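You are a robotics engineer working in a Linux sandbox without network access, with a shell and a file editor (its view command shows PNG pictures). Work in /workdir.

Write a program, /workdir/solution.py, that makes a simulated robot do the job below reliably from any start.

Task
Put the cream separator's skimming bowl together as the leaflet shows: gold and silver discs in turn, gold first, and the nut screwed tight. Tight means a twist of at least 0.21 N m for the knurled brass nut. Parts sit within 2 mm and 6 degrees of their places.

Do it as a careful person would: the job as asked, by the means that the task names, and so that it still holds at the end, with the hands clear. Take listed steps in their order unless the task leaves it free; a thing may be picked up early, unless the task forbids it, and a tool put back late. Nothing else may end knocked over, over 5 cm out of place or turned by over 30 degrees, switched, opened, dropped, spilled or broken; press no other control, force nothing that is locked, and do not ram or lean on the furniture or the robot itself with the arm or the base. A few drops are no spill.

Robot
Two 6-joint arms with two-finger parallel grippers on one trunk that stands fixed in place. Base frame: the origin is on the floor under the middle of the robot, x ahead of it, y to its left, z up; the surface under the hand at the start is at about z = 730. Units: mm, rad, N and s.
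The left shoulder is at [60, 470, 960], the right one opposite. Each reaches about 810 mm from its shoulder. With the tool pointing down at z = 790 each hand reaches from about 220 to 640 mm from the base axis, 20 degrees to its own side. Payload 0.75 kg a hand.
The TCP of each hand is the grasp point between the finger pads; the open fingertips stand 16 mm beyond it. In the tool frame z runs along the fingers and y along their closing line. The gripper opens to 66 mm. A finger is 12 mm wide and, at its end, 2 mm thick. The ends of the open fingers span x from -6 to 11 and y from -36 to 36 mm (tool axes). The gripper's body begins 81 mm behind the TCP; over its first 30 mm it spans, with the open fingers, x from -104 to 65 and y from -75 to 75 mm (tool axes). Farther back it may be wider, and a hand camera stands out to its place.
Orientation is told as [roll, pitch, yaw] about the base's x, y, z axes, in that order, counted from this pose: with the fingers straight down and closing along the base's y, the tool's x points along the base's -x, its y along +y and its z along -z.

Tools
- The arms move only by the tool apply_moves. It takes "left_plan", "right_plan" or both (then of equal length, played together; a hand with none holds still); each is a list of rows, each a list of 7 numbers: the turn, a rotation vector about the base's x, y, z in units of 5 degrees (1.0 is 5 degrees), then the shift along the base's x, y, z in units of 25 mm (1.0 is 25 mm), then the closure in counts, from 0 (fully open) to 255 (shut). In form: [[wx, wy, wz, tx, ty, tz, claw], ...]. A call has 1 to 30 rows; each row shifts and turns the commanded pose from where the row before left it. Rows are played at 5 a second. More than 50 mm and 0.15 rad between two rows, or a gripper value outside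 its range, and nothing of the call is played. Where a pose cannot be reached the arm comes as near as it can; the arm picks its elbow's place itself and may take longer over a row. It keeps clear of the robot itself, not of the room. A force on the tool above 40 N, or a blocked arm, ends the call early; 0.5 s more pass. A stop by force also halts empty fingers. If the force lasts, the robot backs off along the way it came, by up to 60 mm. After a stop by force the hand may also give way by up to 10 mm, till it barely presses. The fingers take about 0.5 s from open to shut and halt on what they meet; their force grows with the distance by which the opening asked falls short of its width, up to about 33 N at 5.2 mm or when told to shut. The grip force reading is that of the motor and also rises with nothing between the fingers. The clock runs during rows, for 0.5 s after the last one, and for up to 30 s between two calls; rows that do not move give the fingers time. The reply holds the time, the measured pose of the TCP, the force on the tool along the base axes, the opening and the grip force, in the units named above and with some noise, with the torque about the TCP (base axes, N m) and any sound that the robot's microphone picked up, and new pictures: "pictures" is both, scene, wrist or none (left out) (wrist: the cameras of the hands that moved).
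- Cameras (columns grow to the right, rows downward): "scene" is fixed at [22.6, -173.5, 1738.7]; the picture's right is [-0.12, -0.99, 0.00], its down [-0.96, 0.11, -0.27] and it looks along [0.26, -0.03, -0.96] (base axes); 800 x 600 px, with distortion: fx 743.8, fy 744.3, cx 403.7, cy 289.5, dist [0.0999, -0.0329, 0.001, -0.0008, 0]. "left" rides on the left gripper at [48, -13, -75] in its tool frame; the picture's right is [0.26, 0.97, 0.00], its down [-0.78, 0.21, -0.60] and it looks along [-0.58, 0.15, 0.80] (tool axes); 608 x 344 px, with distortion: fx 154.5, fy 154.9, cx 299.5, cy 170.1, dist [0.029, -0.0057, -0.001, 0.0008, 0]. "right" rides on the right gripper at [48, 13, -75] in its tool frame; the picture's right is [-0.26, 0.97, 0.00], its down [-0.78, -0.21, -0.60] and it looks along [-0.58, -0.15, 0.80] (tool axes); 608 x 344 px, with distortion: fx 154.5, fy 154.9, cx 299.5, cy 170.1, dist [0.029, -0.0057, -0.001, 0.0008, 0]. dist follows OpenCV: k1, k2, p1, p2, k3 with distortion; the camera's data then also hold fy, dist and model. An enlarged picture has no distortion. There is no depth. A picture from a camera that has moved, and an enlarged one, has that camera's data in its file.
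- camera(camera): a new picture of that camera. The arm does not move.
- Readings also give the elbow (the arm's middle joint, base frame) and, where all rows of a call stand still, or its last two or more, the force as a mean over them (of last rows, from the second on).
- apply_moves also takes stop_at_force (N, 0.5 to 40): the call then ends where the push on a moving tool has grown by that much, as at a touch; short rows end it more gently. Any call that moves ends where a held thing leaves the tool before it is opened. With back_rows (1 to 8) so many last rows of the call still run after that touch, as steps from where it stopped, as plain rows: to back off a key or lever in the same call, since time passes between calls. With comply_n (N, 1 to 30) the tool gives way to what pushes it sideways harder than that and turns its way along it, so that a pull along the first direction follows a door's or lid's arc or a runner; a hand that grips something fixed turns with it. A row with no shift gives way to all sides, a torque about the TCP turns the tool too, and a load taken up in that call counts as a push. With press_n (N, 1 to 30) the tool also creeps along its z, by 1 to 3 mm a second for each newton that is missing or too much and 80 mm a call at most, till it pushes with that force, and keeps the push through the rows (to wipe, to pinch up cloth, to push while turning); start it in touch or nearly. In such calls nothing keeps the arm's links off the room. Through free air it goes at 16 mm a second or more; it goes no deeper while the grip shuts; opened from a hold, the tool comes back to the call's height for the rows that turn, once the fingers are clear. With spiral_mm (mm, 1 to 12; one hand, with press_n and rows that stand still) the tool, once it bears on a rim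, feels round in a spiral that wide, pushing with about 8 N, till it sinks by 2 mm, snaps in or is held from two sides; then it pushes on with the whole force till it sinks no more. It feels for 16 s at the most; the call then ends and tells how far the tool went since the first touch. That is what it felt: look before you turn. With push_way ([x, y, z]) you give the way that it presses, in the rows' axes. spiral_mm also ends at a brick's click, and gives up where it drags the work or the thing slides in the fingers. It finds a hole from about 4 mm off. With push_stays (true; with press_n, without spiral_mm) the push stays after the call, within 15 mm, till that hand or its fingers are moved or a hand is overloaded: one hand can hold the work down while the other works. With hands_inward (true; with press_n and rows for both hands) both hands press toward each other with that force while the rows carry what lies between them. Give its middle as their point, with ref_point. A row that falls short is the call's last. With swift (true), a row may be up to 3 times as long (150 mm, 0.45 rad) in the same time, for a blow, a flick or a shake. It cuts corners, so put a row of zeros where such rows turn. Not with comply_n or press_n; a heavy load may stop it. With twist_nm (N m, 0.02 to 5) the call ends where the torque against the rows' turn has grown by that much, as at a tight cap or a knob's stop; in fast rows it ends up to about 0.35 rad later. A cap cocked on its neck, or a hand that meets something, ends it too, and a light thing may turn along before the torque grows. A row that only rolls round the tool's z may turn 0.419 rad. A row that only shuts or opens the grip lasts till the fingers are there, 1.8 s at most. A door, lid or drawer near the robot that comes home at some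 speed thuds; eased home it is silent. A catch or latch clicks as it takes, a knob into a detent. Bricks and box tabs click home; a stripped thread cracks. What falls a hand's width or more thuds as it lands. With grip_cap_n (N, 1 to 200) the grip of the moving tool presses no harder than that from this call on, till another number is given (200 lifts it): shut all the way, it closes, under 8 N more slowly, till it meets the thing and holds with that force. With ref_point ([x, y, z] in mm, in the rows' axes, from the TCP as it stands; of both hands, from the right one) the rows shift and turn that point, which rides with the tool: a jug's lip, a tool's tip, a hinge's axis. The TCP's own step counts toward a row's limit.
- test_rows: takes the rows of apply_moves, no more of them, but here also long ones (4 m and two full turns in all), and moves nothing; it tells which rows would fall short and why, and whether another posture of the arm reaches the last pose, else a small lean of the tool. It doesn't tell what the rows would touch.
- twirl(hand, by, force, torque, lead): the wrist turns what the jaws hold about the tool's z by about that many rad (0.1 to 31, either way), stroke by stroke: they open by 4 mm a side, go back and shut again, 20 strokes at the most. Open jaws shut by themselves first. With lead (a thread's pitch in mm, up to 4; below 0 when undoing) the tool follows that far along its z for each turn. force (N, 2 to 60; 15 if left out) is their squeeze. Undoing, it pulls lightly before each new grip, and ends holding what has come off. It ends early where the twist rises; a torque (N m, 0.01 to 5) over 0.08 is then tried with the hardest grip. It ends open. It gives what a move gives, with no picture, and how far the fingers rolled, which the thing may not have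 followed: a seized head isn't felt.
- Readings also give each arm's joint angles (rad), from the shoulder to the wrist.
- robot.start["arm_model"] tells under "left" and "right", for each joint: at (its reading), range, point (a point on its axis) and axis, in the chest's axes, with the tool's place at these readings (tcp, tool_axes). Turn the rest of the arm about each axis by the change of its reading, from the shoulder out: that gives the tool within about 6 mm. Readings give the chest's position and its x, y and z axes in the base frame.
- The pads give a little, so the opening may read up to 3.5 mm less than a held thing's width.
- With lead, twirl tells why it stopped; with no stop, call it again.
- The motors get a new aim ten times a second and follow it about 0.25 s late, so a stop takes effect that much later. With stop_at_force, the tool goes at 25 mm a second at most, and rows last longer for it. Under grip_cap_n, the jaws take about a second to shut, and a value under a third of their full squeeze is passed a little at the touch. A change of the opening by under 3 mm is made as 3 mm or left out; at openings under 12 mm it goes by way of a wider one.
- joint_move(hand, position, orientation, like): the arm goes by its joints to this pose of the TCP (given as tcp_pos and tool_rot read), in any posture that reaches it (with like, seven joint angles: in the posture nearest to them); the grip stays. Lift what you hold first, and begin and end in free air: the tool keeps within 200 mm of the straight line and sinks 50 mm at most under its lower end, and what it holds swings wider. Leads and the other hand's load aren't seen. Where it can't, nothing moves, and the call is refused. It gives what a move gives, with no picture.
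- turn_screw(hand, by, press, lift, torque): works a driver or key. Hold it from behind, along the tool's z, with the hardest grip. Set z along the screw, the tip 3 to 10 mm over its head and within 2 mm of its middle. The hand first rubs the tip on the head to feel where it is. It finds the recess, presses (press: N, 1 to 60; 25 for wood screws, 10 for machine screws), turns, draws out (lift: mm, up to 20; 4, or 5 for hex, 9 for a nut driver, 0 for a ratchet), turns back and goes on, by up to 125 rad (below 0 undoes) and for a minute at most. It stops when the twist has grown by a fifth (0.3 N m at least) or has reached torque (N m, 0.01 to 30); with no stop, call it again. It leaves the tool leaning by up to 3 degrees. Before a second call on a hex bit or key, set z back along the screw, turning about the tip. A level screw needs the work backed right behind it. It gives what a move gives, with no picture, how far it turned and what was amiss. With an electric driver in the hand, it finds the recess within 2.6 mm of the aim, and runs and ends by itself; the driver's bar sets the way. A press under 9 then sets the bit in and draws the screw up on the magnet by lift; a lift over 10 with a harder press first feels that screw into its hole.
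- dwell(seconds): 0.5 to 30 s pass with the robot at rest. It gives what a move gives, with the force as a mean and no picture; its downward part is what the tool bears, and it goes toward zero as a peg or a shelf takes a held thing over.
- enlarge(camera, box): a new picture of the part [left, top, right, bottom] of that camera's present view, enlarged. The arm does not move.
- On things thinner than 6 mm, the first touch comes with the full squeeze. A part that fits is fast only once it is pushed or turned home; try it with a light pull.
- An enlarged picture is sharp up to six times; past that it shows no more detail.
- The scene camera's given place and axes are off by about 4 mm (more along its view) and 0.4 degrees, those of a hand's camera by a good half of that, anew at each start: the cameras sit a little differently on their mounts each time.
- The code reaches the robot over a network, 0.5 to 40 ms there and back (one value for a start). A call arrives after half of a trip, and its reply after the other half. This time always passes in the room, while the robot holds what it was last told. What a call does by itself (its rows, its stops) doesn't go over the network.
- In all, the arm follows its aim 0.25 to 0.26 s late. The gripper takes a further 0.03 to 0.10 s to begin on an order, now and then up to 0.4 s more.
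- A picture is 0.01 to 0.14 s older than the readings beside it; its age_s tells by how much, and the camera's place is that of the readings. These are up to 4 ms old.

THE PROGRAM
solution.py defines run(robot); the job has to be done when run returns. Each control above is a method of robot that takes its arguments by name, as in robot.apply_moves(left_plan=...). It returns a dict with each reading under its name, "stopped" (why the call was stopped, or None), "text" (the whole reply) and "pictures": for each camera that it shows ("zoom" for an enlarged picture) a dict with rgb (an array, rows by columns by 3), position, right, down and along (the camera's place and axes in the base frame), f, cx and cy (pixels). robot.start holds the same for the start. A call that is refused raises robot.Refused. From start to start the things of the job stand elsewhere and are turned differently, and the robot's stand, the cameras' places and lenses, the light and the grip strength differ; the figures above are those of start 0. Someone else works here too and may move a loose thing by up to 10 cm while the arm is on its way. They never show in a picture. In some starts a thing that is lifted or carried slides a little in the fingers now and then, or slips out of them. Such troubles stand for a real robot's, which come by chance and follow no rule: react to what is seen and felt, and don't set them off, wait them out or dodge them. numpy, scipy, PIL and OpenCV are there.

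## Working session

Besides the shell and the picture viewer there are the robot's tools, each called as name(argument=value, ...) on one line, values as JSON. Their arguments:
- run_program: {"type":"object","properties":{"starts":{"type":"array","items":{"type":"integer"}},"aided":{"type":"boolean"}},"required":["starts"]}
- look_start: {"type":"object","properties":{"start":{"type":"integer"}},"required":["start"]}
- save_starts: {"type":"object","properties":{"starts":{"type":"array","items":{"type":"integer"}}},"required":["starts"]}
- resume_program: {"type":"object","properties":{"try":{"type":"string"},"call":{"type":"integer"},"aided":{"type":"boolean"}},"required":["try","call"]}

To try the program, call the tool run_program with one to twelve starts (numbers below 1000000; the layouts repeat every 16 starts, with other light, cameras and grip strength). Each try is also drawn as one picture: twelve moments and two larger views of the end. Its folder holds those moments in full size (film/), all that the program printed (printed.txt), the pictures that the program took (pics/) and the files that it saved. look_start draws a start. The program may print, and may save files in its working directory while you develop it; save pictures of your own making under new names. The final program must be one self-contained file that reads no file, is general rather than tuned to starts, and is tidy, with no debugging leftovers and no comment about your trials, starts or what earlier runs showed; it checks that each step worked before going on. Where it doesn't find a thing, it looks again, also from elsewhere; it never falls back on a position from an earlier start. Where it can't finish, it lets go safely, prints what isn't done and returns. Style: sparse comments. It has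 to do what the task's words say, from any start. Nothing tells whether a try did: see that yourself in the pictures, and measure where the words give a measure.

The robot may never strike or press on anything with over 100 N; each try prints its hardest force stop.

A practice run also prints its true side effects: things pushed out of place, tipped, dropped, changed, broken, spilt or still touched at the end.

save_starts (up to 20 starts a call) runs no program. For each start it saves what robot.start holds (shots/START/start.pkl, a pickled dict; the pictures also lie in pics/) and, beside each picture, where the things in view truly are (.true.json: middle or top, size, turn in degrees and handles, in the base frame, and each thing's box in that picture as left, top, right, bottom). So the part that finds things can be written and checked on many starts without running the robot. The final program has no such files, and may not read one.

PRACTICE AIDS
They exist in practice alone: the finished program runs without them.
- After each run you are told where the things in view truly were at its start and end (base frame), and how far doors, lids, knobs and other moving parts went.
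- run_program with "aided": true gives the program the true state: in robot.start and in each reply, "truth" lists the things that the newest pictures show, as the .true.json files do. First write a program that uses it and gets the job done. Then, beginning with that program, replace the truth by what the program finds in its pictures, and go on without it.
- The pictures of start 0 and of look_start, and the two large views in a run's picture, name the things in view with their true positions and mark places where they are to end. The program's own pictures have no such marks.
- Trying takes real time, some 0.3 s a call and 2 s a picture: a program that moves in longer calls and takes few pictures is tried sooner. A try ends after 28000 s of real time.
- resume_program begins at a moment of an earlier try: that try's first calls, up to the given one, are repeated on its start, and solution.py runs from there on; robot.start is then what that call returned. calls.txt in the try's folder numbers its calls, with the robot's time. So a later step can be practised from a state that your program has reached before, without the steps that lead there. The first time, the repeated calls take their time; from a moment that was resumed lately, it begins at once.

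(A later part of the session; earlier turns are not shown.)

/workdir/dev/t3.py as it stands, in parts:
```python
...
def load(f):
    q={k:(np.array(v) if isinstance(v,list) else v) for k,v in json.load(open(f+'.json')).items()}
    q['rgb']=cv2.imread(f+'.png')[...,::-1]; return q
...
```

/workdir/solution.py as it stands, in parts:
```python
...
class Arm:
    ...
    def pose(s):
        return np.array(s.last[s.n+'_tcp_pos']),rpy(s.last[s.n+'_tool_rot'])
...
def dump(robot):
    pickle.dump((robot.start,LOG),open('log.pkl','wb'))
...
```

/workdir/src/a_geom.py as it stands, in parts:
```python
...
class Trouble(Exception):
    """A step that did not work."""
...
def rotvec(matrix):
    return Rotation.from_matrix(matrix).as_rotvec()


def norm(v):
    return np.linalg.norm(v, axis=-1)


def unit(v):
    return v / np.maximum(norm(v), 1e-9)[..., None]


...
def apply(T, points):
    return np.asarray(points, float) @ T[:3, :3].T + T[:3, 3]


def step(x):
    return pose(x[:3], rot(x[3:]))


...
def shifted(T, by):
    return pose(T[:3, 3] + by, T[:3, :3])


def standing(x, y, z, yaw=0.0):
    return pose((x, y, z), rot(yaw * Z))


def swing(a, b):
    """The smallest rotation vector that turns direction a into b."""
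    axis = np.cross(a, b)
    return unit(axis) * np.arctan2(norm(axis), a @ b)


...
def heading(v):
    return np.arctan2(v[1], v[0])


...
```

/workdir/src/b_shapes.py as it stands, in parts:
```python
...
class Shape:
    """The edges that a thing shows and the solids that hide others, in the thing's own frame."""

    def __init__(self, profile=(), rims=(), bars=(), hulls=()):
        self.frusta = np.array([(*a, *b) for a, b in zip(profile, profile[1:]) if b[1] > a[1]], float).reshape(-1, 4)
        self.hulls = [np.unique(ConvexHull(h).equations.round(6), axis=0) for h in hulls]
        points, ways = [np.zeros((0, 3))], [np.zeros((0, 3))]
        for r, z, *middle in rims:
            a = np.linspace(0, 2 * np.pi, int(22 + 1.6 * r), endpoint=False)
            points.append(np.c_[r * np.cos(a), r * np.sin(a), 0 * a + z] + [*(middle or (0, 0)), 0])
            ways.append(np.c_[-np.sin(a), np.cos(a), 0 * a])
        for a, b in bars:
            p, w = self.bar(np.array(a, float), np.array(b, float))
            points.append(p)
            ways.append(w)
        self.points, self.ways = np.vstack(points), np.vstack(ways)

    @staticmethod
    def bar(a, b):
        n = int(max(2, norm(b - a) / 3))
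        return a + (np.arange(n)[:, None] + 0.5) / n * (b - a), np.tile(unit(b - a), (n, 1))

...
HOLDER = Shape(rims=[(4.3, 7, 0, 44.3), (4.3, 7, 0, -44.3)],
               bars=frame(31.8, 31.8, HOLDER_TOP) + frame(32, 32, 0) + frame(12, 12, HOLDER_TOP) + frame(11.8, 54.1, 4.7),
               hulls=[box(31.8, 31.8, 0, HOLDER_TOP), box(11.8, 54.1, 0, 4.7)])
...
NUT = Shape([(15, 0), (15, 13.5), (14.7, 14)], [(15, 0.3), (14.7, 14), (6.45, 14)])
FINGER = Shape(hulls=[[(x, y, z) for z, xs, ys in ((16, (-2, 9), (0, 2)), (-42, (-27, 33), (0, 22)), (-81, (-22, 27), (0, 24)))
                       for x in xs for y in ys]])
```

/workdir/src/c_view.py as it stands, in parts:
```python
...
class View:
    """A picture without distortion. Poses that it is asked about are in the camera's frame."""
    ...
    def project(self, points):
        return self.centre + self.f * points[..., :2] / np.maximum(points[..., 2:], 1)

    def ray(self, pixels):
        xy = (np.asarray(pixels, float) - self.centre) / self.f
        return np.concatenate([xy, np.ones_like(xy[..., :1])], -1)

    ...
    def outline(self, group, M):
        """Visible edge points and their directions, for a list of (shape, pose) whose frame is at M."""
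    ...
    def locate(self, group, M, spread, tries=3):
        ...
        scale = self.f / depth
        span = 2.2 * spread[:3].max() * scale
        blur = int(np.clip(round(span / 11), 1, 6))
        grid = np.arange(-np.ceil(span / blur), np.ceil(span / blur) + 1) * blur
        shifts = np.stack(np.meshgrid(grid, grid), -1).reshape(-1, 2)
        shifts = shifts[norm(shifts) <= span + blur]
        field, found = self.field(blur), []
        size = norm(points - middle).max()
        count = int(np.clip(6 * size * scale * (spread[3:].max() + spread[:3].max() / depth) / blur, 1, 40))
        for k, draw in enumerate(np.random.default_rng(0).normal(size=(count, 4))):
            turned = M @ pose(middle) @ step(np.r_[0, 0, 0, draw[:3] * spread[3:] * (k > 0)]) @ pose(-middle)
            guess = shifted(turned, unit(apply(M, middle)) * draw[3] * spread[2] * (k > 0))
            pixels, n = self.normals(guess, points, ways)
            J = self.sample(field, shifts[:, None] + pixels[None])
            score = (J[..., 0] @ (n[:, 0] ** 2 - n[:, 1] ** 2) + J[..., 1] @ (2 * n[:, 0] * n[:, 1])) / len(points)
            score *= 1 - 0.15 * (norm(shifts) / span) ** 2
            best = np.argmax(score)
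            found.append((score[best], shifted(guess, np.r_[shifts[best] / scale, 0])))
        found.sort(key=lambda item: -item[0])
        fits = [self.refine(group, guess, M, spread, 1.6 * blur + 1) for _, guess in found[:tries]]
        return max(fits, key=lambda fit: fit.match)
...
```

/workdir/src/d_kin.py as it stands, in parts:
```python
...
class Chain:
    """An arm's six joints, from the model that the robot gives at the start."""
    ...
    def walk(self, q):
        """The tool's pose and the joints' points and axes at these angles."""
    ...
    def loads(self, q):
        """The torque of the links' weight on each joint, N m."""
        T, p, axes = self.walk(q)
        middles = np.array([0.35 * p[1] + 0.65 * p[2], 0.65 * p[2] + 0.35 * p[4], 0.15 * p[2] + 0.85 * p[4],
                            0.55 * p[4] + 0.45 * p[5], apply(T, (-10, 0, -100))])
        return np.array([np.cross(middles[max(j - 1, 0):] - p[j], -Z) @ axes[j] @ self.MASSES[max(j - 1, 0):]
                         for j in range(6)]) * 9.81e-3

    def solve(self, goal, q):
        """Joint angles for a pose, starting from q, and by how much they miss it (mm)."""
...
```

View /workdir/dev/m0.png

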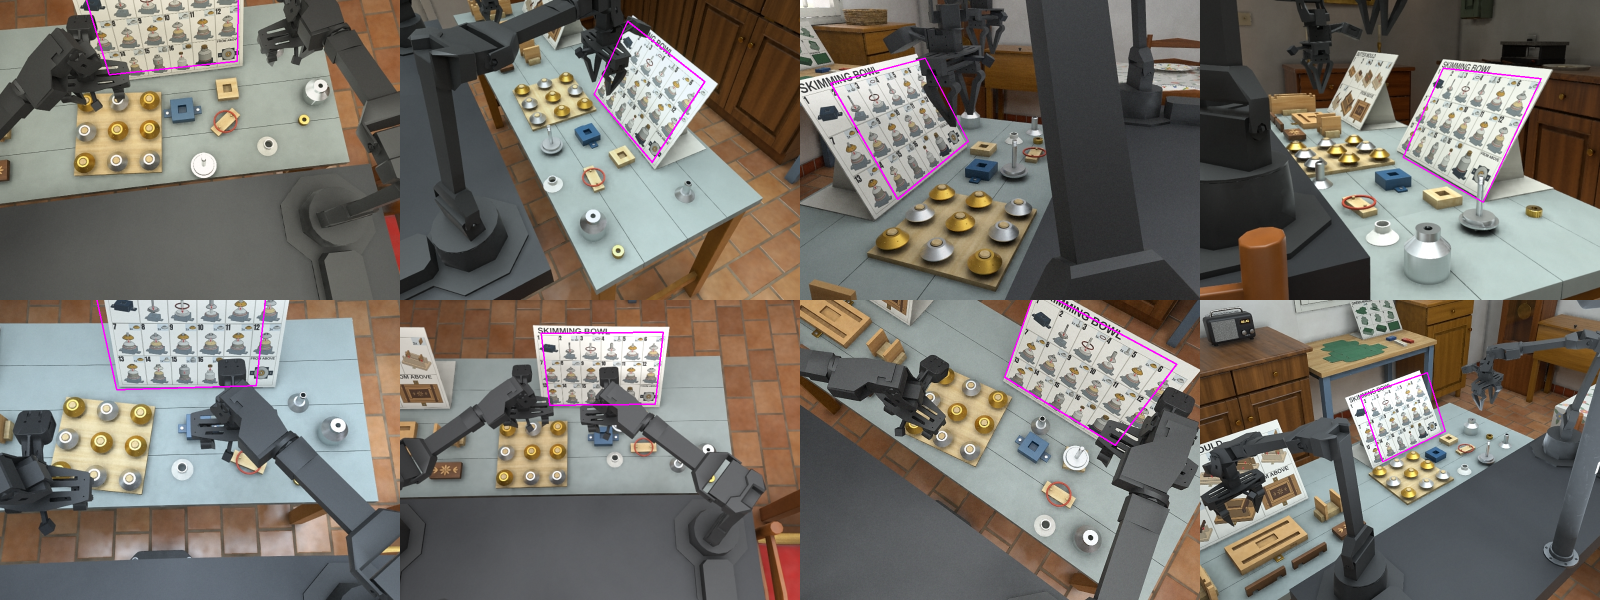

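```bash
cd /workdir; python3 - <<'E'
s=open('src/b_shapes.py').read()
i=s.index('FINGER =')
s=s[:i]+'''FINGER = Shape(hulls=[[(x, y, z) for z, xs, ys in ((16, (-1.3, 8.4), (0, 2.5)), (-12, (-11, 14.5), (2.5, 14.5)),
                                                   (-42, (-26, 33), (5, 25)), (-81, (-20, 27), (8, 28)))
                       for x in xs for y in ys]])
FINGERTIP = Shape(bars=[((8.4, 0, 16), (-1.3, 0, 16)), ((8.4, 2.2, 16), (14.1, 14.5, -12)), ((-1.3, 0, 16), (-14.8, 3.7, -22))],
                  pitch=1.2)


def jaws(shape, width):
    return [(shape, pose((0, side * (width / 2 - 0.25), 0), np.diag([1.0, side, 1.0]))) for side in (1, -1)]


def alone(shape):
    return [(shape, np.eye(4))]


'''
s=s.replace("bars=(), hulls=()):","bars=(), hulls=(), pitch=3.0):").replace("np.array(b, float))\n","np.array(b, float), pitch)\n").replace("def bar(a, b):\n        n = int(max(2, norm(b - a) / 3))","def bar(a, b, pitch=3.0):\n        n = int(max(2, norm(b - a) / pitch))")
open('src/b_shapes.py','w').write(s)
s=open('src/c_view.py').read()
s=s.replace("""        count = int(np.clip(6 * size * scale * (spread[3:].max() + spread[:3].max() / depth) / blur, 1, 40))
        for k, draw in enumerate(np.random.default_rng(0).normal(size=(count, 4))):
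            turned = M @ pose(middle) @ step(np.r_[0, 0, 0, draw[:3] * spread[3:] * (k > 0)]) @ pose(-middle)
            guess = shifted(turned, unit(apply(M, middle)) * draw[3] * spread[2] * (k > 0))
""","""        count = int(np.clip(4 * tries * size * scale * (spread[3:].max() + spread[2] / depth) / blur, 1, 16 * tries))
        for draw in 4 * ((0.5 + np.arange(count)[:, None] * 1.1673 ** -np.arange(1.0, 5)) % 1 - 0.5):
            turned = M @ pose(middle) @ step(np.r_[0, 0, 0, draw[:3] * spread[3:]]) @ pose(-middle)
            guess = shifted(turned, unit(apply(M, middle)) * draw[3] * spread[2])
""")
open('src/c_view.py','w').write(s)
E
cat > src/e_arm.py <<'E'
class Arm:
    """One arm with its camera. Poses are true ones, as far as the calibration knows them."""
    PLAY = np.array([2.5, 9.0, 5.5, 3.0, 3.0, 3.0]) * 1e-3
    JITTER = np.array([0.05, 0.05, 0.05, 0.15, 0.15, 0.15]) * DEG
    OPEN = 66.0

    def __init__(self, robot, side):
        self.robot, self.side, self.chain = robot, side, Chain(robot.start, side)
        self.state = np.zeros(8)  # joint offsets, sag of shoulder and elbow, then x, y, yaw of each anchor
        self.doubt = np.diag((np.array([1.0, 1.2, 1.2, 3.0, 2.5, 4.5, 0.06, 0.06]) * DEG) ** 2)
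        self.anchors = {}
        self.claw, self.load, self.held = 0.0, None, None
        self.read(robot.start)
        self.aim, self.slack = self.q.copy(), np.zeros(6)
        picture = robot.start['pictures'][side]
        self.lens = picture
        axes = rot(rotvec(np.array([picture['right'], picture['down'], picture['along']]).T))
        self.eye = inv(self.chain.walk(self.q)[0]) @ pose(picture['position'], axes)

    def read(self, reply):
        told = pose(reply[self.side + '_tcp_pos'], Rotation.from_euler('xyz', reply[self.side + '_tool_rot']).as_matrix() @ DOWN)
        self.q = self.chain.solve(told, np.array(reply[self.side + '_joint angles'])[self.chain.used])[0]
        self.width = reply[self.side + '_gripper_width']
        self.reply = reply
        self.update()

    def error(self, q):
        return self.state[:6] + np.r_[0, self.state[6:8] * self.chain.loads(q)[1:3], 0, 0, 0]

    def update(self):
        self.angles = self.q + self.error(self.q)
        self.tool = self.chain.walk(self.angles)[0]

    @property
    def camera(self):
        return self.tool @ self.eye

    # ---- moving

    def play(self, aims, rest=1, **options):
        """Sends joint aims as rows. The joints follow them only beyond a dead band, which is tracked."""
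        before, rows = self.chain.walk(self.aim)[0], []
        for aim in aims:
            T = self.chain.walk(aim)[0]
            rows.append([*(rotvec(T[:3, :3] @ before[:3, :3].T) / (5 * DEG)), *((T[:3, 3] - before[:3, 3]) / 25), self.claw])
            before = T
        rows += [[0, 0, 0, 0, 0, 0, self.claw]] * rest
        bias, stopped = self.aim - self.q - self.slack, None
        while rows and not stopped:
            plan = {self.side + '_plan': np.array(rows[:30], float).tolist()}
            self.read(self.robot.apply_moves(**plan, **options))
            rows, stopped = rows[30:], self.reply['stopped']
        if stopped:
            self.aim, self.slack = self.q + bias, np.zeros(6)
        elif len(aims):
            self.aim = aims[-1]
            self.slack = np.clip(self.aim - self.q - bias, -self.PLAY, self.PLAY)
        return stopped

    def glide(self, *goals, pace=30.0, rest=1, **options):
        """Straight lines through these tool poses, at pace mm a row."""
        bias, slack = self.aim - self.q - self.slack, self.slack
        start, angles, q, aims = self.tool, self.angles, self.q, []
        for goal in goals:
            shift, turn = goal[:3, 3] - start[:3, 3], rotvec(goal[:3, :3] @ start[:3, :3].T)
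            count = int(max(norm(shift) / pace, norm(turn) / 0.11, 0)) + 1
            for k in np.arange(1, count + 1) / count:
                angles, miss = self.chain.solve(pose(start[:3, 3] + k * shift, rot(k * turn) @ start[:3, :3]), angles)
                if miss > 3:
                    raise Trouble('a pose is out of reach of the %s arm' % self.side)
                before, q = q, angles - self.error(angles)
                slack = np.where(np.abs(q - before) > 6e-4, np.sign(q - before) * self.PLAY, slack)
                aims.append(q + bias + slack)
            start = goal
        return self.play(aims, rest, **options)

    def miss(self, goal, point=(0, 0, 10)):
        return norm(apply(goal, point) - apply(self.tool, point)) + 40 * norm(rotvec(goal[:3, :3] @ self.tool[:3, :3].T))

    def settle(self, goal, within=0.7, point=(0, 0, 10), tries=5):
        for _ in range(tries):
            if self.miss(goal, point) <= within:
                break
            self.glide(goal, pace=12, rest=2)

    def open(self, width=OPEN, rest=3, **options):
        self.claw = float(np.clip(255 * (1 - width / self.OPEN), 0, 255))
        return self.play([], rest, **options)

    # ---- seeing

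    def view(self, points=None, margin=8.0):
        """An enlarged picture that takes in these points of the room, or else the whole view."""
        size = np.array(self.lens['rgb'].shape[1::-1])
        low, high = np.zeros(2), size
        if points is not None:
            P = apply(inv(self.camera), points)
            depth = np.maximum(P[:, 2:], 25)
            pixels = [self.lens['cx'], self.lens['cy']] + self.lens['f'] * P[:, :2] / depth
            pad = self.lens['f'] * margin / depth
            low = np.clip((pixels - pad).min(0), 0, size - 40)
            high = np.clip((pixels + pad).max(0), low + 40, size)
        self.read(self.robot.enlarge(camera=self.side, box=[int(v) for v in (*low, *high)]))
        view = View(self.reply['pictures']['zoom'], [(shape, inv(self.eye) @ T) for shape, T in jaws(FINGER, self.width)])
        view.camera = self.camera
        return view

    def view_of(self, group, W, margin=8.0):
        return self.view(np.vstack([apply(W @ T, shape.points) for shape, T in group]), margin)

    def find(self, view, group, W, spread, tries=3):
        """Fits a group that should be near W. Its load hides things from this camera."""
        blinds = view.blinds
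        if self.load is not None:
            view.blinds = blinds + [(self.load.shape, inv(self.eye) @ self.held)]
        fit = view.locate(group, inv(self.camera) @ W, spread, tries)
        view.blinds = blinds
        fit.W = self.camera @ fit.M
        return fit

    def aim_camera(self):
        """Finds the camera's place on the hand from the open fingers."""
        group = jaws(FINGERTIP, self.width)
        view = self.view_of(group, self.tool, 10)
        view.blinds = []
        fit = view.locate(group, inv(self.eye), [3, 3, 3, 0.004, 0.004, 0.004], tries=8)
        if fit.match > 0.7:
            self.eye = inv(fit.M)
        return fit.match > 0.7

    # ---- calibrating

    def anchor(self, name, W=None):
        """The pose of a thing that stays put; given W, it is entered as new."""
        if W is not None:
            if name not in self.anchors:
                self.anchors[name] = len(self.state)
                self.state, self.doubt = np.pad(self.state, (0, 3)), np.pad(self.doubt, (0, 3))
            k = slice(self.anchors[name], self.anchors[name] + 3)
            self.state[k] = W[0, 3], W[1, 3], heading(W[:3, 0])
            self.doubt[k, :] = self.doubt[:, k] = 0
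            self.doubt[k, k] = np.diag([60.0, 60.0, 0.3]) ** 2
        x, y, yaw = self.state[self.anchors[name]:][:3]
        return standing(x, y, TABLE, yaw)

    def levers(self, W, name):
        """How the seen pose of a thing at W moves with the joints, and with the whole state."""
        _, points, axes = self.chain.walk(self.angles)
        J = np.c_[np.cross(axes, W[:3, 3] - points), axes].T
        H = np.zeros((6, len(self.state)))
        H[:, :6], H[:, 6:8] = J, J[:, 1:3] * self.chain.loads(self.q)[1:3]
        if name:
            H[[0, 1, 5], self.anchors[name] + np.arange(3)] = -1
        return J, H

    def spread(self, W, name=None):
        H = self.levers(W, name)[1]
        return np.minimum(np.sqrt(np.diag(H @ self.doubt @ H.T)), [16, 16, 12, 0.06, 0.06, 0.1]) + [1.5, 1.5, 2, 0.015, 0.015, 0.015]

    def learn(self, fit, name=None, height=TABLE):
        """Kalman update from a fit: of an anchor, or of a thing that stands upright at a known height."""
        prior = self.state.copy()
        self.doubt[:6, :6] += np.diag(self.JITTER ** 2) * 0.05
        for _ in range(3):
            W = self.camera @ fit.M
            A = self.anchor(name) if name else pose((*W[:2, 3], height), rot(swing(W[:3, 2], Z)) @ W[:3, :3])
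            e = np.r_[W[:3, 3] - A[:3, 3], rotvec(W[:3, :3] @ A[:3, :3].T)]
            J, H = self.levers(W, name)
            turn = np.kron(np.eye(2), W[:3, :3])
            noise = 4 * turn @ np.linalg.inv(fit.info + np.diag([1e-3] * 3 + [1] * 3)) @ turn.T + (J * self.JITTER ** 2) @ J.T
            noise += np.diag([0.2, 0.2, 0.5, 0.005, 0.005, 0.002] if name else [1e3, 1e3, 0.7, 0.008, 0.008, 10]) ** 2
            surprise = H @ (self.state - prior) - e
            S = H @ self.doubt @ H.T
            noise *= max(1, surprise @ np.linalg.solve(S + noise, surprise) / 12) ** 2
            gain = self.doubt @ H.T @ np.linalg.inv(S + noise)
            self.state = prior + gain @ surprise
            self.update()
        self.doubt = self.doubt - gain @ (S + noise) @ gain.T
        fit.W = self.camera @ fit.M


def hand(place, yaw=0.0, tilt=0.0):
    """A tool pose. With yaw 0 the camera is on the robot's side; tilt swings the fingertips away from it."""
    return pose(place, rot(yaw * Z) @ rot(-tilt * Y) @ DOWN)


E
cat > dev/dbg.py <<'E'

# ================= DEV ONLY =================
import pickle, os, time
np.set_printoptions(precision=1,suppress=True,linewidth=200)
class D: log=open('log.txt','w'); n=0; views=[]; robot=None; calls=0; t=0
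def say(*a):
    print('%4d %5.0f'%(D.calls,D.t),*a,file=D.log,flush=True)
def fmt(W): return '%s lean %s yaw %.0f'%(W[:3,3],swing(Z,W[:3,2]*np.sign(W[2,2]))[:2]/DEG,heading(W[:3,0])/DEG)
def snap(view,group,M,text):
    im=np.ascontiguousarray(view.rgb[...,::-1].astype('u1'))
    p,_=view.outline(group,M)
    for u in view.project(apply(M,p)): cv2.circle(im,tuple(np.int32(u*16)),11,(255,0,255),-1,cv2.LINE_AA,4)
    D.n+=1; cv2.putText(im,'%d c%d %s'%(D.n,D.calls,text),(4,14),0,0.5,(0,255,255),1,cv2.LINE_AA)
    os.makedirs('v',exist_ok=True); cv2.imwrite('v/%04d.jpg'%D.n,im,[1,88]); return D.n
def nameof(group): return '+'.join(dict.fromkeys(k for s,_ in group for k,v in globals().items() if v is s))
_locate=View.locate
def locate(self,group,M,spread,tries=3):
    f=_locate(self,group,M,spread,tries)
    if not getattr(D,'quiet',0):
        n=snap(self,group,f.M,'%s %.2f'%(nameof(group),f.match))
        say('  v%d'%n,nameof(group),'m %.2f n %d'%(f.match,f.count),fmt(self.camera@f.M),'d',(self.camera@f.M)[:3,3]-(self.camera@M)[:3,3])
    return f
View.locate=locate
_view=Arm.view
def view(self,*a,**k):
    v=_view(self,*a,**k)
    D.views.append(dict(call=D.calls,side=self.side,f=v.f,centre=v.centre,camera=v.camera,eye=self.eye,width=self.width,q=self.q,held=self.held))
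    return v
Arm.view=view
class Spy:
    def __init__(s,r): s.r=r; s.start=r.start; s.Refused=r.Refused; D.robot=s; D.truth=r.start.get('truth'); D.t=r.start['t']
    def __getattr__(s,n):
        def f(**k):
            out=getattr(s.r,n)(**k)
            if n!='test_rows': D.calls+=1
            D.t=out.get('t',D.t)
            if out.get('stopped'): say('  STOP',n,out['stopped'])
            extra=[l for l in out['text'].split('\n') if not l.startswith(('t:','left_','right_','chest','left joints','right joints'))]
            if n not in('enlarge','camera') and extra: say('  TEXT',n,extra)
            if out.get('truth'): D.truth=out['truth']
            return out
        return f
def truth(name): return [t for t in D.truth if name in t['name']]
def finish():
    pickle.dump(D.views,open('views.pkl','wb'))
E
cat > dev/x1.py <<'E'
def blue_spot(view):
    im=view.smooth; m=((im[...,2]-im[...,0]>22)&(im[...,2]>1.3*im[...,0])).astype('u1')
    n,l,st,c=cv2.connectedComponentsWithStats(m); k=1+np.argmax(st[1:,4]*(c[1:,1]<220))
    px=np.argwhere(l==k)[:,::-1]; d=view.ray(px)@view.camera[:3,:3].T
    return (view.camera[:3,3]+d*((750-view.camera[2,3])/d[:,2:])).mean(0)
def run(robot):
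    robot=Spy(robot); a=Arm(robot,'right'); b=Arm(robot,'left')
    b.glide(hand((300,330,1000)))
    a.glide(hand((400,-200,940)),rest=2); e0=a.eye
    say(a.aim_camera(),a.eye[:3,3]-e0[:3,3])
    v=a.view(); H=blue_spot(v); g=alone(HOLDER)
    W=standing(H[0],H[1],TABLE); v=a.view_of(g,W,25)
    f=a.find(v,g,W,[9,9,10,.05,.05,.12],8); a.anchor('holder',f.W); a.learn(f,'holder')
    for off,yaw,tilt in (((20,0,130),0,0),((-10,-70,130),45,5),((0,40,150),-25,0),((-50,0,140),30,25),((50,-40,180),0,-15),((0,0,120),40,0),((0,0,120),0,0)):
        W=a.anchor('holder'); a.glide(hand(W[:3,3]+off,yaw*DEG,tilt*DEG),rest=2)
        f=a.find(a.view_of(g,W,12),g,W,a.spread(W,'holder'),4); a.learn(f,'holder'); say('state',a.state[:8]/DEG,a.state[8:])
    rng=np.random.default_rng(1); W=a.anchor('holder')
    for k in range(12):
        G=hand(W[:3,3]+[0,0,110]+rng.normal(size=3)*(15 if k%3==0 else 1.5),40*DEG) if k%3==0 else shifted(G,rng.normal(size=3)*1.5 if k%3==1 else -10*Z)
        out=[]
        for i in range(4):
            a.glide(G,pace=12 if k%3!=2 else 4,rest=2); out.append('%s %.1f'%(a.tool[:3,3]-G[:3,3],a.miss(G)))
            if a.miss(G)<0.5: break
        say(' | '.join(out))
        f=a.find(a.view_of(g,W,8),g,W,a.spread(W,'holder'),3)
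    finish()
E
cat > dev/mk.sh <<'E'
#!/bin/sh
cd /workdir; cat src/[a-z]_*.py dev/dbg.py $1 > solution.py; python3 -m py_compile solution.py
E
chmod +x dev/mk.sh; dev/mk.sh dev/x1.py
```

```text
(no output)
```

run_program(starts=[4], aided=true)

```text
start 4: the program crashed; ended at 5 s after 3 calls; force stops 0; side effects: none; picture: runs/008_start4/film.png
truly, at the start (base frame, mm): bowl foot with spindle middle [449.0, -222.0, 778.0], turned -101.0 degrees; red sealing ring middle [337.0, -289.0, 744.0], turned -83.0 degrees; feed tube middle [449.0, -462.0, 757.0], turned -107.0 degrees; gold cone disc middle [365.0, 27.0, 760.0], turned -88.0 degrees; silver cone disc middle [280.0, -62.0, 760.0], turned -88.0 degrees; gold cone disc middle [276.0, 112.0, 760.0], turned -88.0 degrees; silver cone disc middle [452.0, 30.0, 760.0], turned -88.0 degrees; gold cone disc middle [367.0, -59.0, 760.0], turned -88.0 degrees; silver cone disc middle [363.0, 114.0, 760.0], turned -88.0 degrees; gold cone disc middle [454.0, -57.0, 760.0], turned -88.0 degrees; silver cone disc middle [278.0, 25.0, 760.0], turned -88.0 degrees; gold cone disc middle [450.0, 117.0, 760.0], turned -88.0 degrees; white top cone middle [272.0, -168.0, 743.0], turned -118.0 degrees; bowl hood middle [271.0, -446.0, 763.0], turned 9.0 degrees; knurled brass nut middle [274.0, -566.0, 737.0], turned 13.0 degrees; square socket rest middle [455.0, -295.0, 740.0], turned -90.0 degrees
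truly, at the end (base frame, mm): bowl foot with spindle middle [449.0, -222.0, 778.0], turned -101.0 degrees; red sealing ring middle [337.0, -289.0, 744.0], turned -83.0 degrees; feed tube middle [449.0, -462.0, 757.0], turned -107.0 degrees; gold cone disc middle [365.0, 27.0, 760.0], turned -88.0 degrees; silver cone disc middle [280.0, -62.0, 760.0], turned -88.0 degrees; gold cone disc middle [276.0, 112.0, 760.0], turned -88.0 degrees; silver cone disc middle [452.0, 30.0, 760.0], turned -88.0 degrees; gold cone disc middle [367.0, -59.0, 760.0], turned -88.0 degrees; silver cone disc middle [363.0, 114.0, 760.0], turned -88.0 degrees; gold cone disc middle [454.0, -57.0, 760.0], turned -88.0 degrees; silver cone disc middle [278.0, 25.0, 760.0], turned -88.0 degrees; gold cone disc middle [450.0, 117.0, 760.0], turned -88.0 degrees; white top cone middle [272.0, -168.0, 743.0], turned -118.0 degrees; bowl hood middle [271.0, -446.0, 763.0], turned 9.0 degrees; knurled brass nut middle [274.0, -566.0, 737.0], turned 13.0 degrees; square socket rest middle [455.0, -295.0, 740.0], turned -90.0 degrees
Traceback (most recent call last):
  File "solution.py", line 624, in run
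    say(a.aim_camera(),a.eye[:3,3]-e0[:3,3])
        ~~~~~~~~~~~~^^
  File "solution.py", line 507, in aim_camera
    view = self.view_of(group, self.tool, 10)
  File "solution.py", line 492, in view_of
    return self.view(np.vstack([apply(W @ T, shape.points) for shape, T in group]), margin)
           ~~~~~~~~~^^^^^^^^^^^^^^^^^^^^^^^^^^^^^^^^^^^^^^^^^^^^^^^^^^^^^^^^^^^^^^^^^^^^^^^
  File "solution.py", line 595, in view
    v=_view(self,*a,**k)
  File "solution.py", line 486, in view
    self.read(self.robot.enlarge(camera=self.side, box=[int(v) for v in (*low, *high)]))
    ~~~~~~~~~^^^^^^^^^^^^^^^^^^^^^^^^^^^^^^^^^^^^^^^^^^^^^^^^^^^^^^^^^^^^^^^^^^^^^^^^^^^
  File "solution.py", line 404, in read
    told = pose(reply[self.side + '_tcp_pos'], Rotation.from_euler('xyz', reply[self.side + '_tool_rot']).as_matrix() @ DOWN)
                ~~~~~^^^^^^^^^^^^^^^^^^^^^^^^
KeyError: 'right_tcp_pos'
```

```bash
cd /workdir; cat runs/008*/log.txt; ls runs/008*; tail -3 runs/008*/calls.txt
```

```text
calls.txt
film
film.png
log.txt
pics
printed.txt
solution.py
1 2.8 s apply_moves
2 4.9 s apply_moves
3 4.9 s enlarge
```

```bash
cd /workdir; ls src dev runs; wc -l src/*.py; cat src/a_geom.py src/b_shapes.py
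```

```text
dev:
base0.py
dbg.py
dims.py
hold.pkl
lib.py
m0.png
m1.png
meas.py
mk.sh
mont.py
obs.pkl
parts.pkl
t1.py
t10.py
t11.py
t2.py
t3.py
t4.py
t5.py
t6.py
t7.py
t8.py
t9.py
tab.py
x1.py

runs:
002_start7
003_start1
003_start7
004_start0
005_start0
005_start4
005_start9
006_start7
007_start7
008_start4

src:
a_geom.py
b_shapes.py
c_view.py
d_kin.py
e_arm.py
   89 src/a_geom.py
   95 src/b_shapes.py
  147 src/c_view.py
   52 src/d_kin.py
  186 src/e_arm.py
  569 total
"""Assembles the skimming bowl: foot, ring, feed tube, nine discs, top cone, hood and nut.

The hand cameras fit edge models of the parts. The same fits calibrate the arms as they work.
The right arm builds; the left one passes on the discs that the right one cannot reach.
"""
import itertools

import cv2
import numpy as np
from scipy.optimize import least_squares
from scipy.spatial import ConvexHull
from scipy.spatial.transform import Rotation

TABLE = 730.0
DEG = np.pi / 180
X, Y, Z = np.eye(3)
DOWN = np.diag([-1.0, 1.0, -1.0])


class Trouble(Exception):
    """A step that did not work."""


# ---------------------------------------------------------------- poses

def rot(vector):
    return cv2.Rodrigues(np.asarray(vector, float))[0]


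def rotvec(matrix):
    return Rotation.from_matrix(matrix).as_rotvec()


def norm(v):
    return np.linalg.norm(v, axis=-1)


def unit(v):
    return v / np.maximum(norm(v), 1e-9)[..., None]


def pose(place=(0, 0, 0), turn=np.eye(3)):
    T = np.eye(4)
    T[:3, :3], T[:3, 3] = turn, place
    return T


def inv(T):
    return pose(-T[:3, 3] @ T[:3, :3], T[:3, :3].T)


def apply(T, points):
    return np.asarray(points, float) @ T[:3, :3].T + T[:3, 3]


def step(x):
    return pose(x[:3], rot(x[3:]))


def unstep(T):
    return np.r_[T[:3, 3], rotvec(T[:3, :3])]


def shifted(T, by):
    return pose(T[:3, 3] + by, T[:3, :3])


def standing(x, y, z, yaw=0.0):
    return pose((x, y, z), rot(yaw * Z))


def swing(a, b):
    """The smallest rotation vector that turns direction a into b."""
    axis = np.cross(a, b)
    return unit(axis) * np.arctan2(norm(axis), a @ b)


def lean(T):
    return np.arccos(np.clip(T[2, 2], -1, 1))


def heading(v):
    return np.arctan2(v[1], v[0])


def wrap(angle, period=2 * np.pi):
    return (angle + period / 2) % period - period / 2


# ---------------------------------------------------------------- shapes

class Shape:
    """The edges that a thing shows and the solids that hide others, in the thing's own frame."""

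    def __init__(self, profile=(), rims=(), bars=(), hulls=(), pitch=3.0):
        self.frusta = np.array([(*a, *b) for a, b in zip(profile, profile[1:]) if b[1] > a[1]], float).reshape(-1, 4)
        self.hulls = [np.unique(ConvexHull(h).equations.round(6), axis=0) for h in hulls]
        points, ways = [np.zeros((0, 3))], [np.zeros((0, 3))]
        for r, z, *middle in rims:
            a = np.linspace(0, 2 * np.pi, int(22 + 1.6 * r), endpoint=False)
            points.append(np.c_[r * np.cos(a), r * np.sin(a), 0 * a + z] + [*(middle or (0, 0)), 0])
            ways.append(np.c_[-np.sin(a), np.cos(a), 0 * a])
        for a, b in bars:
            p, w = self.bar(np.array(a, float), np.array(b, float), pitch)
            points.append(p)
            ways.append(w)
        self.points, self.ways = np.vstack(points), np.vstack(ways)

    @staticmethod
    def bar(a, b, pitch=3.0):
        n = int(max(2, norm(b - a) / pitch))
        return a + (np.arange(n)[:, None] + 0.5) / n * (b - a), np.tile(unit(b - a), (n, 1))

    def edges(self, eye):
        points, ways = [self.points], [self.ways]
        for r0, z0, r1, z1 in self.frusta:
            c = (r0 + (r1 - r0) * (eye[2] - z0) / (z1 - z0)) / max(norm(eye[:2]), 1e-6)
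            if abs(c) < 0.97 and z1 - z0 > 5:
                for a in heading(eye) + np.arccos(c) * np.array([1, -1]):
                    out = np.array([np.cos(a), np.sin(a), 0])
                    p, w = self.bar(r0 * out + z0 * Z, r1 * out + z1 * Z)
                    points.append(p)
                    ways.append(w)
        return np.vstack(points), np.vstack(ways)

    def hides(self, points, eye, grow):
        d = eye - points
        d[np.abs(d[:, 2]) < 1e-6, 2] = 1e-6
        hidden = np.zeros(len(points), bool)
        for r0, z0, r1, z1 in self.frusta:
            ta, tb = (z0 - min(grow, 0.05) - points[:, 2]) / d[:, 2], (z1 + min(grow, 0.05) - points[:, 2]) / d[:, 2]
            lo, hi = np.maximum(np.minimum(ta, tb), 0), np.minimum(np.maximum(ta, tb), 1)
            slope = (r1 - r0) / (z1 - z0)
            r, dr = r0 + grow + slope * (points[:, 2] - z0), slope * d[:, 2]
            a = (d[:, :2] ** 2).sum(1) - dr ** 2
            b = (points[:, :2] * d[:, :2]).sum(1) - r * dr
            c = (points[:, :2] ** 2).sum(1) - r ** 2
            for t in (lo, hi, np.clip(-b / np.maximum(a, 1e-9), lo, hi)):
                hidden |= (lo < hi) & (a * t * t + 2 * b * t + c < 0)
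        for planes in self.hulls:
            gap, rate = points @ planes[:, :3].T + planes[:, 3] - grow, d @ planes[:, :3].T
            t = -gap / np.where(np.abs(rate) < 1e-9, 1e-9, rate)
            enter, leave = np.where(rate < -1e-9, t, 0).max(1), np.where(rate >= -1e-9, t, 1).min(1)
            hidden |= np.maximum(enter, 0) < np.minimum(leave, 1)
        return hidden


def box(x, y, z0, z1):
    return list(itertools.product((-x, x), (-y, y), (z0, z1)))


def frame(x, y, z):
    corners = [(-x, -y, z), (x, -y, z), (x, y, z), (-x, y, z)]
    return list(zip(corners, corners[1:] + corners[:1]))


HOLDER_TOP = 25.0
HOLDER = Shape(rims=[(4.3, 7, 0, 44.3), (4.3, 7, 0, -44.3)],
               bars=frame(31.8, 31.8, HOLDER_TOP) + frame(32, 32, 0) + frame(12, 12, HOLDER_TOP) + frame(11.8, 54.1, 4.7),
               hulls=[box(31.8, 31.8, 0, HOLDER_TOP), box(11.8, 54.1, 0, 4.7)])
FOOT = Shape([(35, 12), (35, 15), (28.5, 15), (28.5, 21.5), (27.4, 23), (5.8, 23), (5.8, 97.5), (4.9, 99)],
             [(35, 12), (35, 15), (28.5, 15), (27.4, 23), (5.8, 23), (4.9, 99)])
RING = Shape(rims=[(34, 2), (29.8, 2)])
TUBE = Shape([(28, 0), (28, 1), (15, 14), (9.9, 14), (9.9, 51.5), (8, 55)],
             [(28, 0.5), (15, 14), (9.9, 14), (9.9, 51.5), (8, 55), (6.3, 55)])
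DISC = Shape([(28, 0), (28, 1.5), (15, 14.3)], [(28, 0.9), (15, 14.3), (10.35, 14.3)])
CONE = Shape([(28, 0), (28, 1.2), (13, 14.2), (13, 26.2)], [(28, 0.6), (13, 14.2), (13, 26.2), (10.35, 26.2)])
HOOD = Shape([(33.5, 0), (33.5, 38.2), (18, 54.1), (18, 67)], [(33.5, 38.2), (18, 54.1), (18, 67), (6.35, 67)])
NUT = Shape([(15, 0), (15, 13.5), (14.7, 14)], [(15, 0.3), (14.7, 14), (6.45, 14)])
FINGER = Shape(hulls=[[(x, y, z) for z, xs, ys in ((16, (-1.3, 8.4), (0, 2.5)), (-12, (-11, 14.5), (2.5, 14.5)),
                                                   (-42, (-26, 33), (5, 25)), (-81, (-20, 27), (8, 28)))
                       for x in xs for y in ys]])
FINGERTIP = Shape(bars=[((8.4, 0, 16), (-1.3, 0, 16)), ((8.4, 2.2, 16), (14.1, 14.5, -12)), ((-1.3, 0, 16), (-14.8, 3.7, -22))],
                  pitch=1.2)


def jaws(shape, width):
    return [(shape, pose((0, side * (width / 2 - 0.25), 0), np.diag([1.0, side, 1.0]))) for side in (1, -1)]


def alone(shape):
    return [(shape, np.eye(4))]
```

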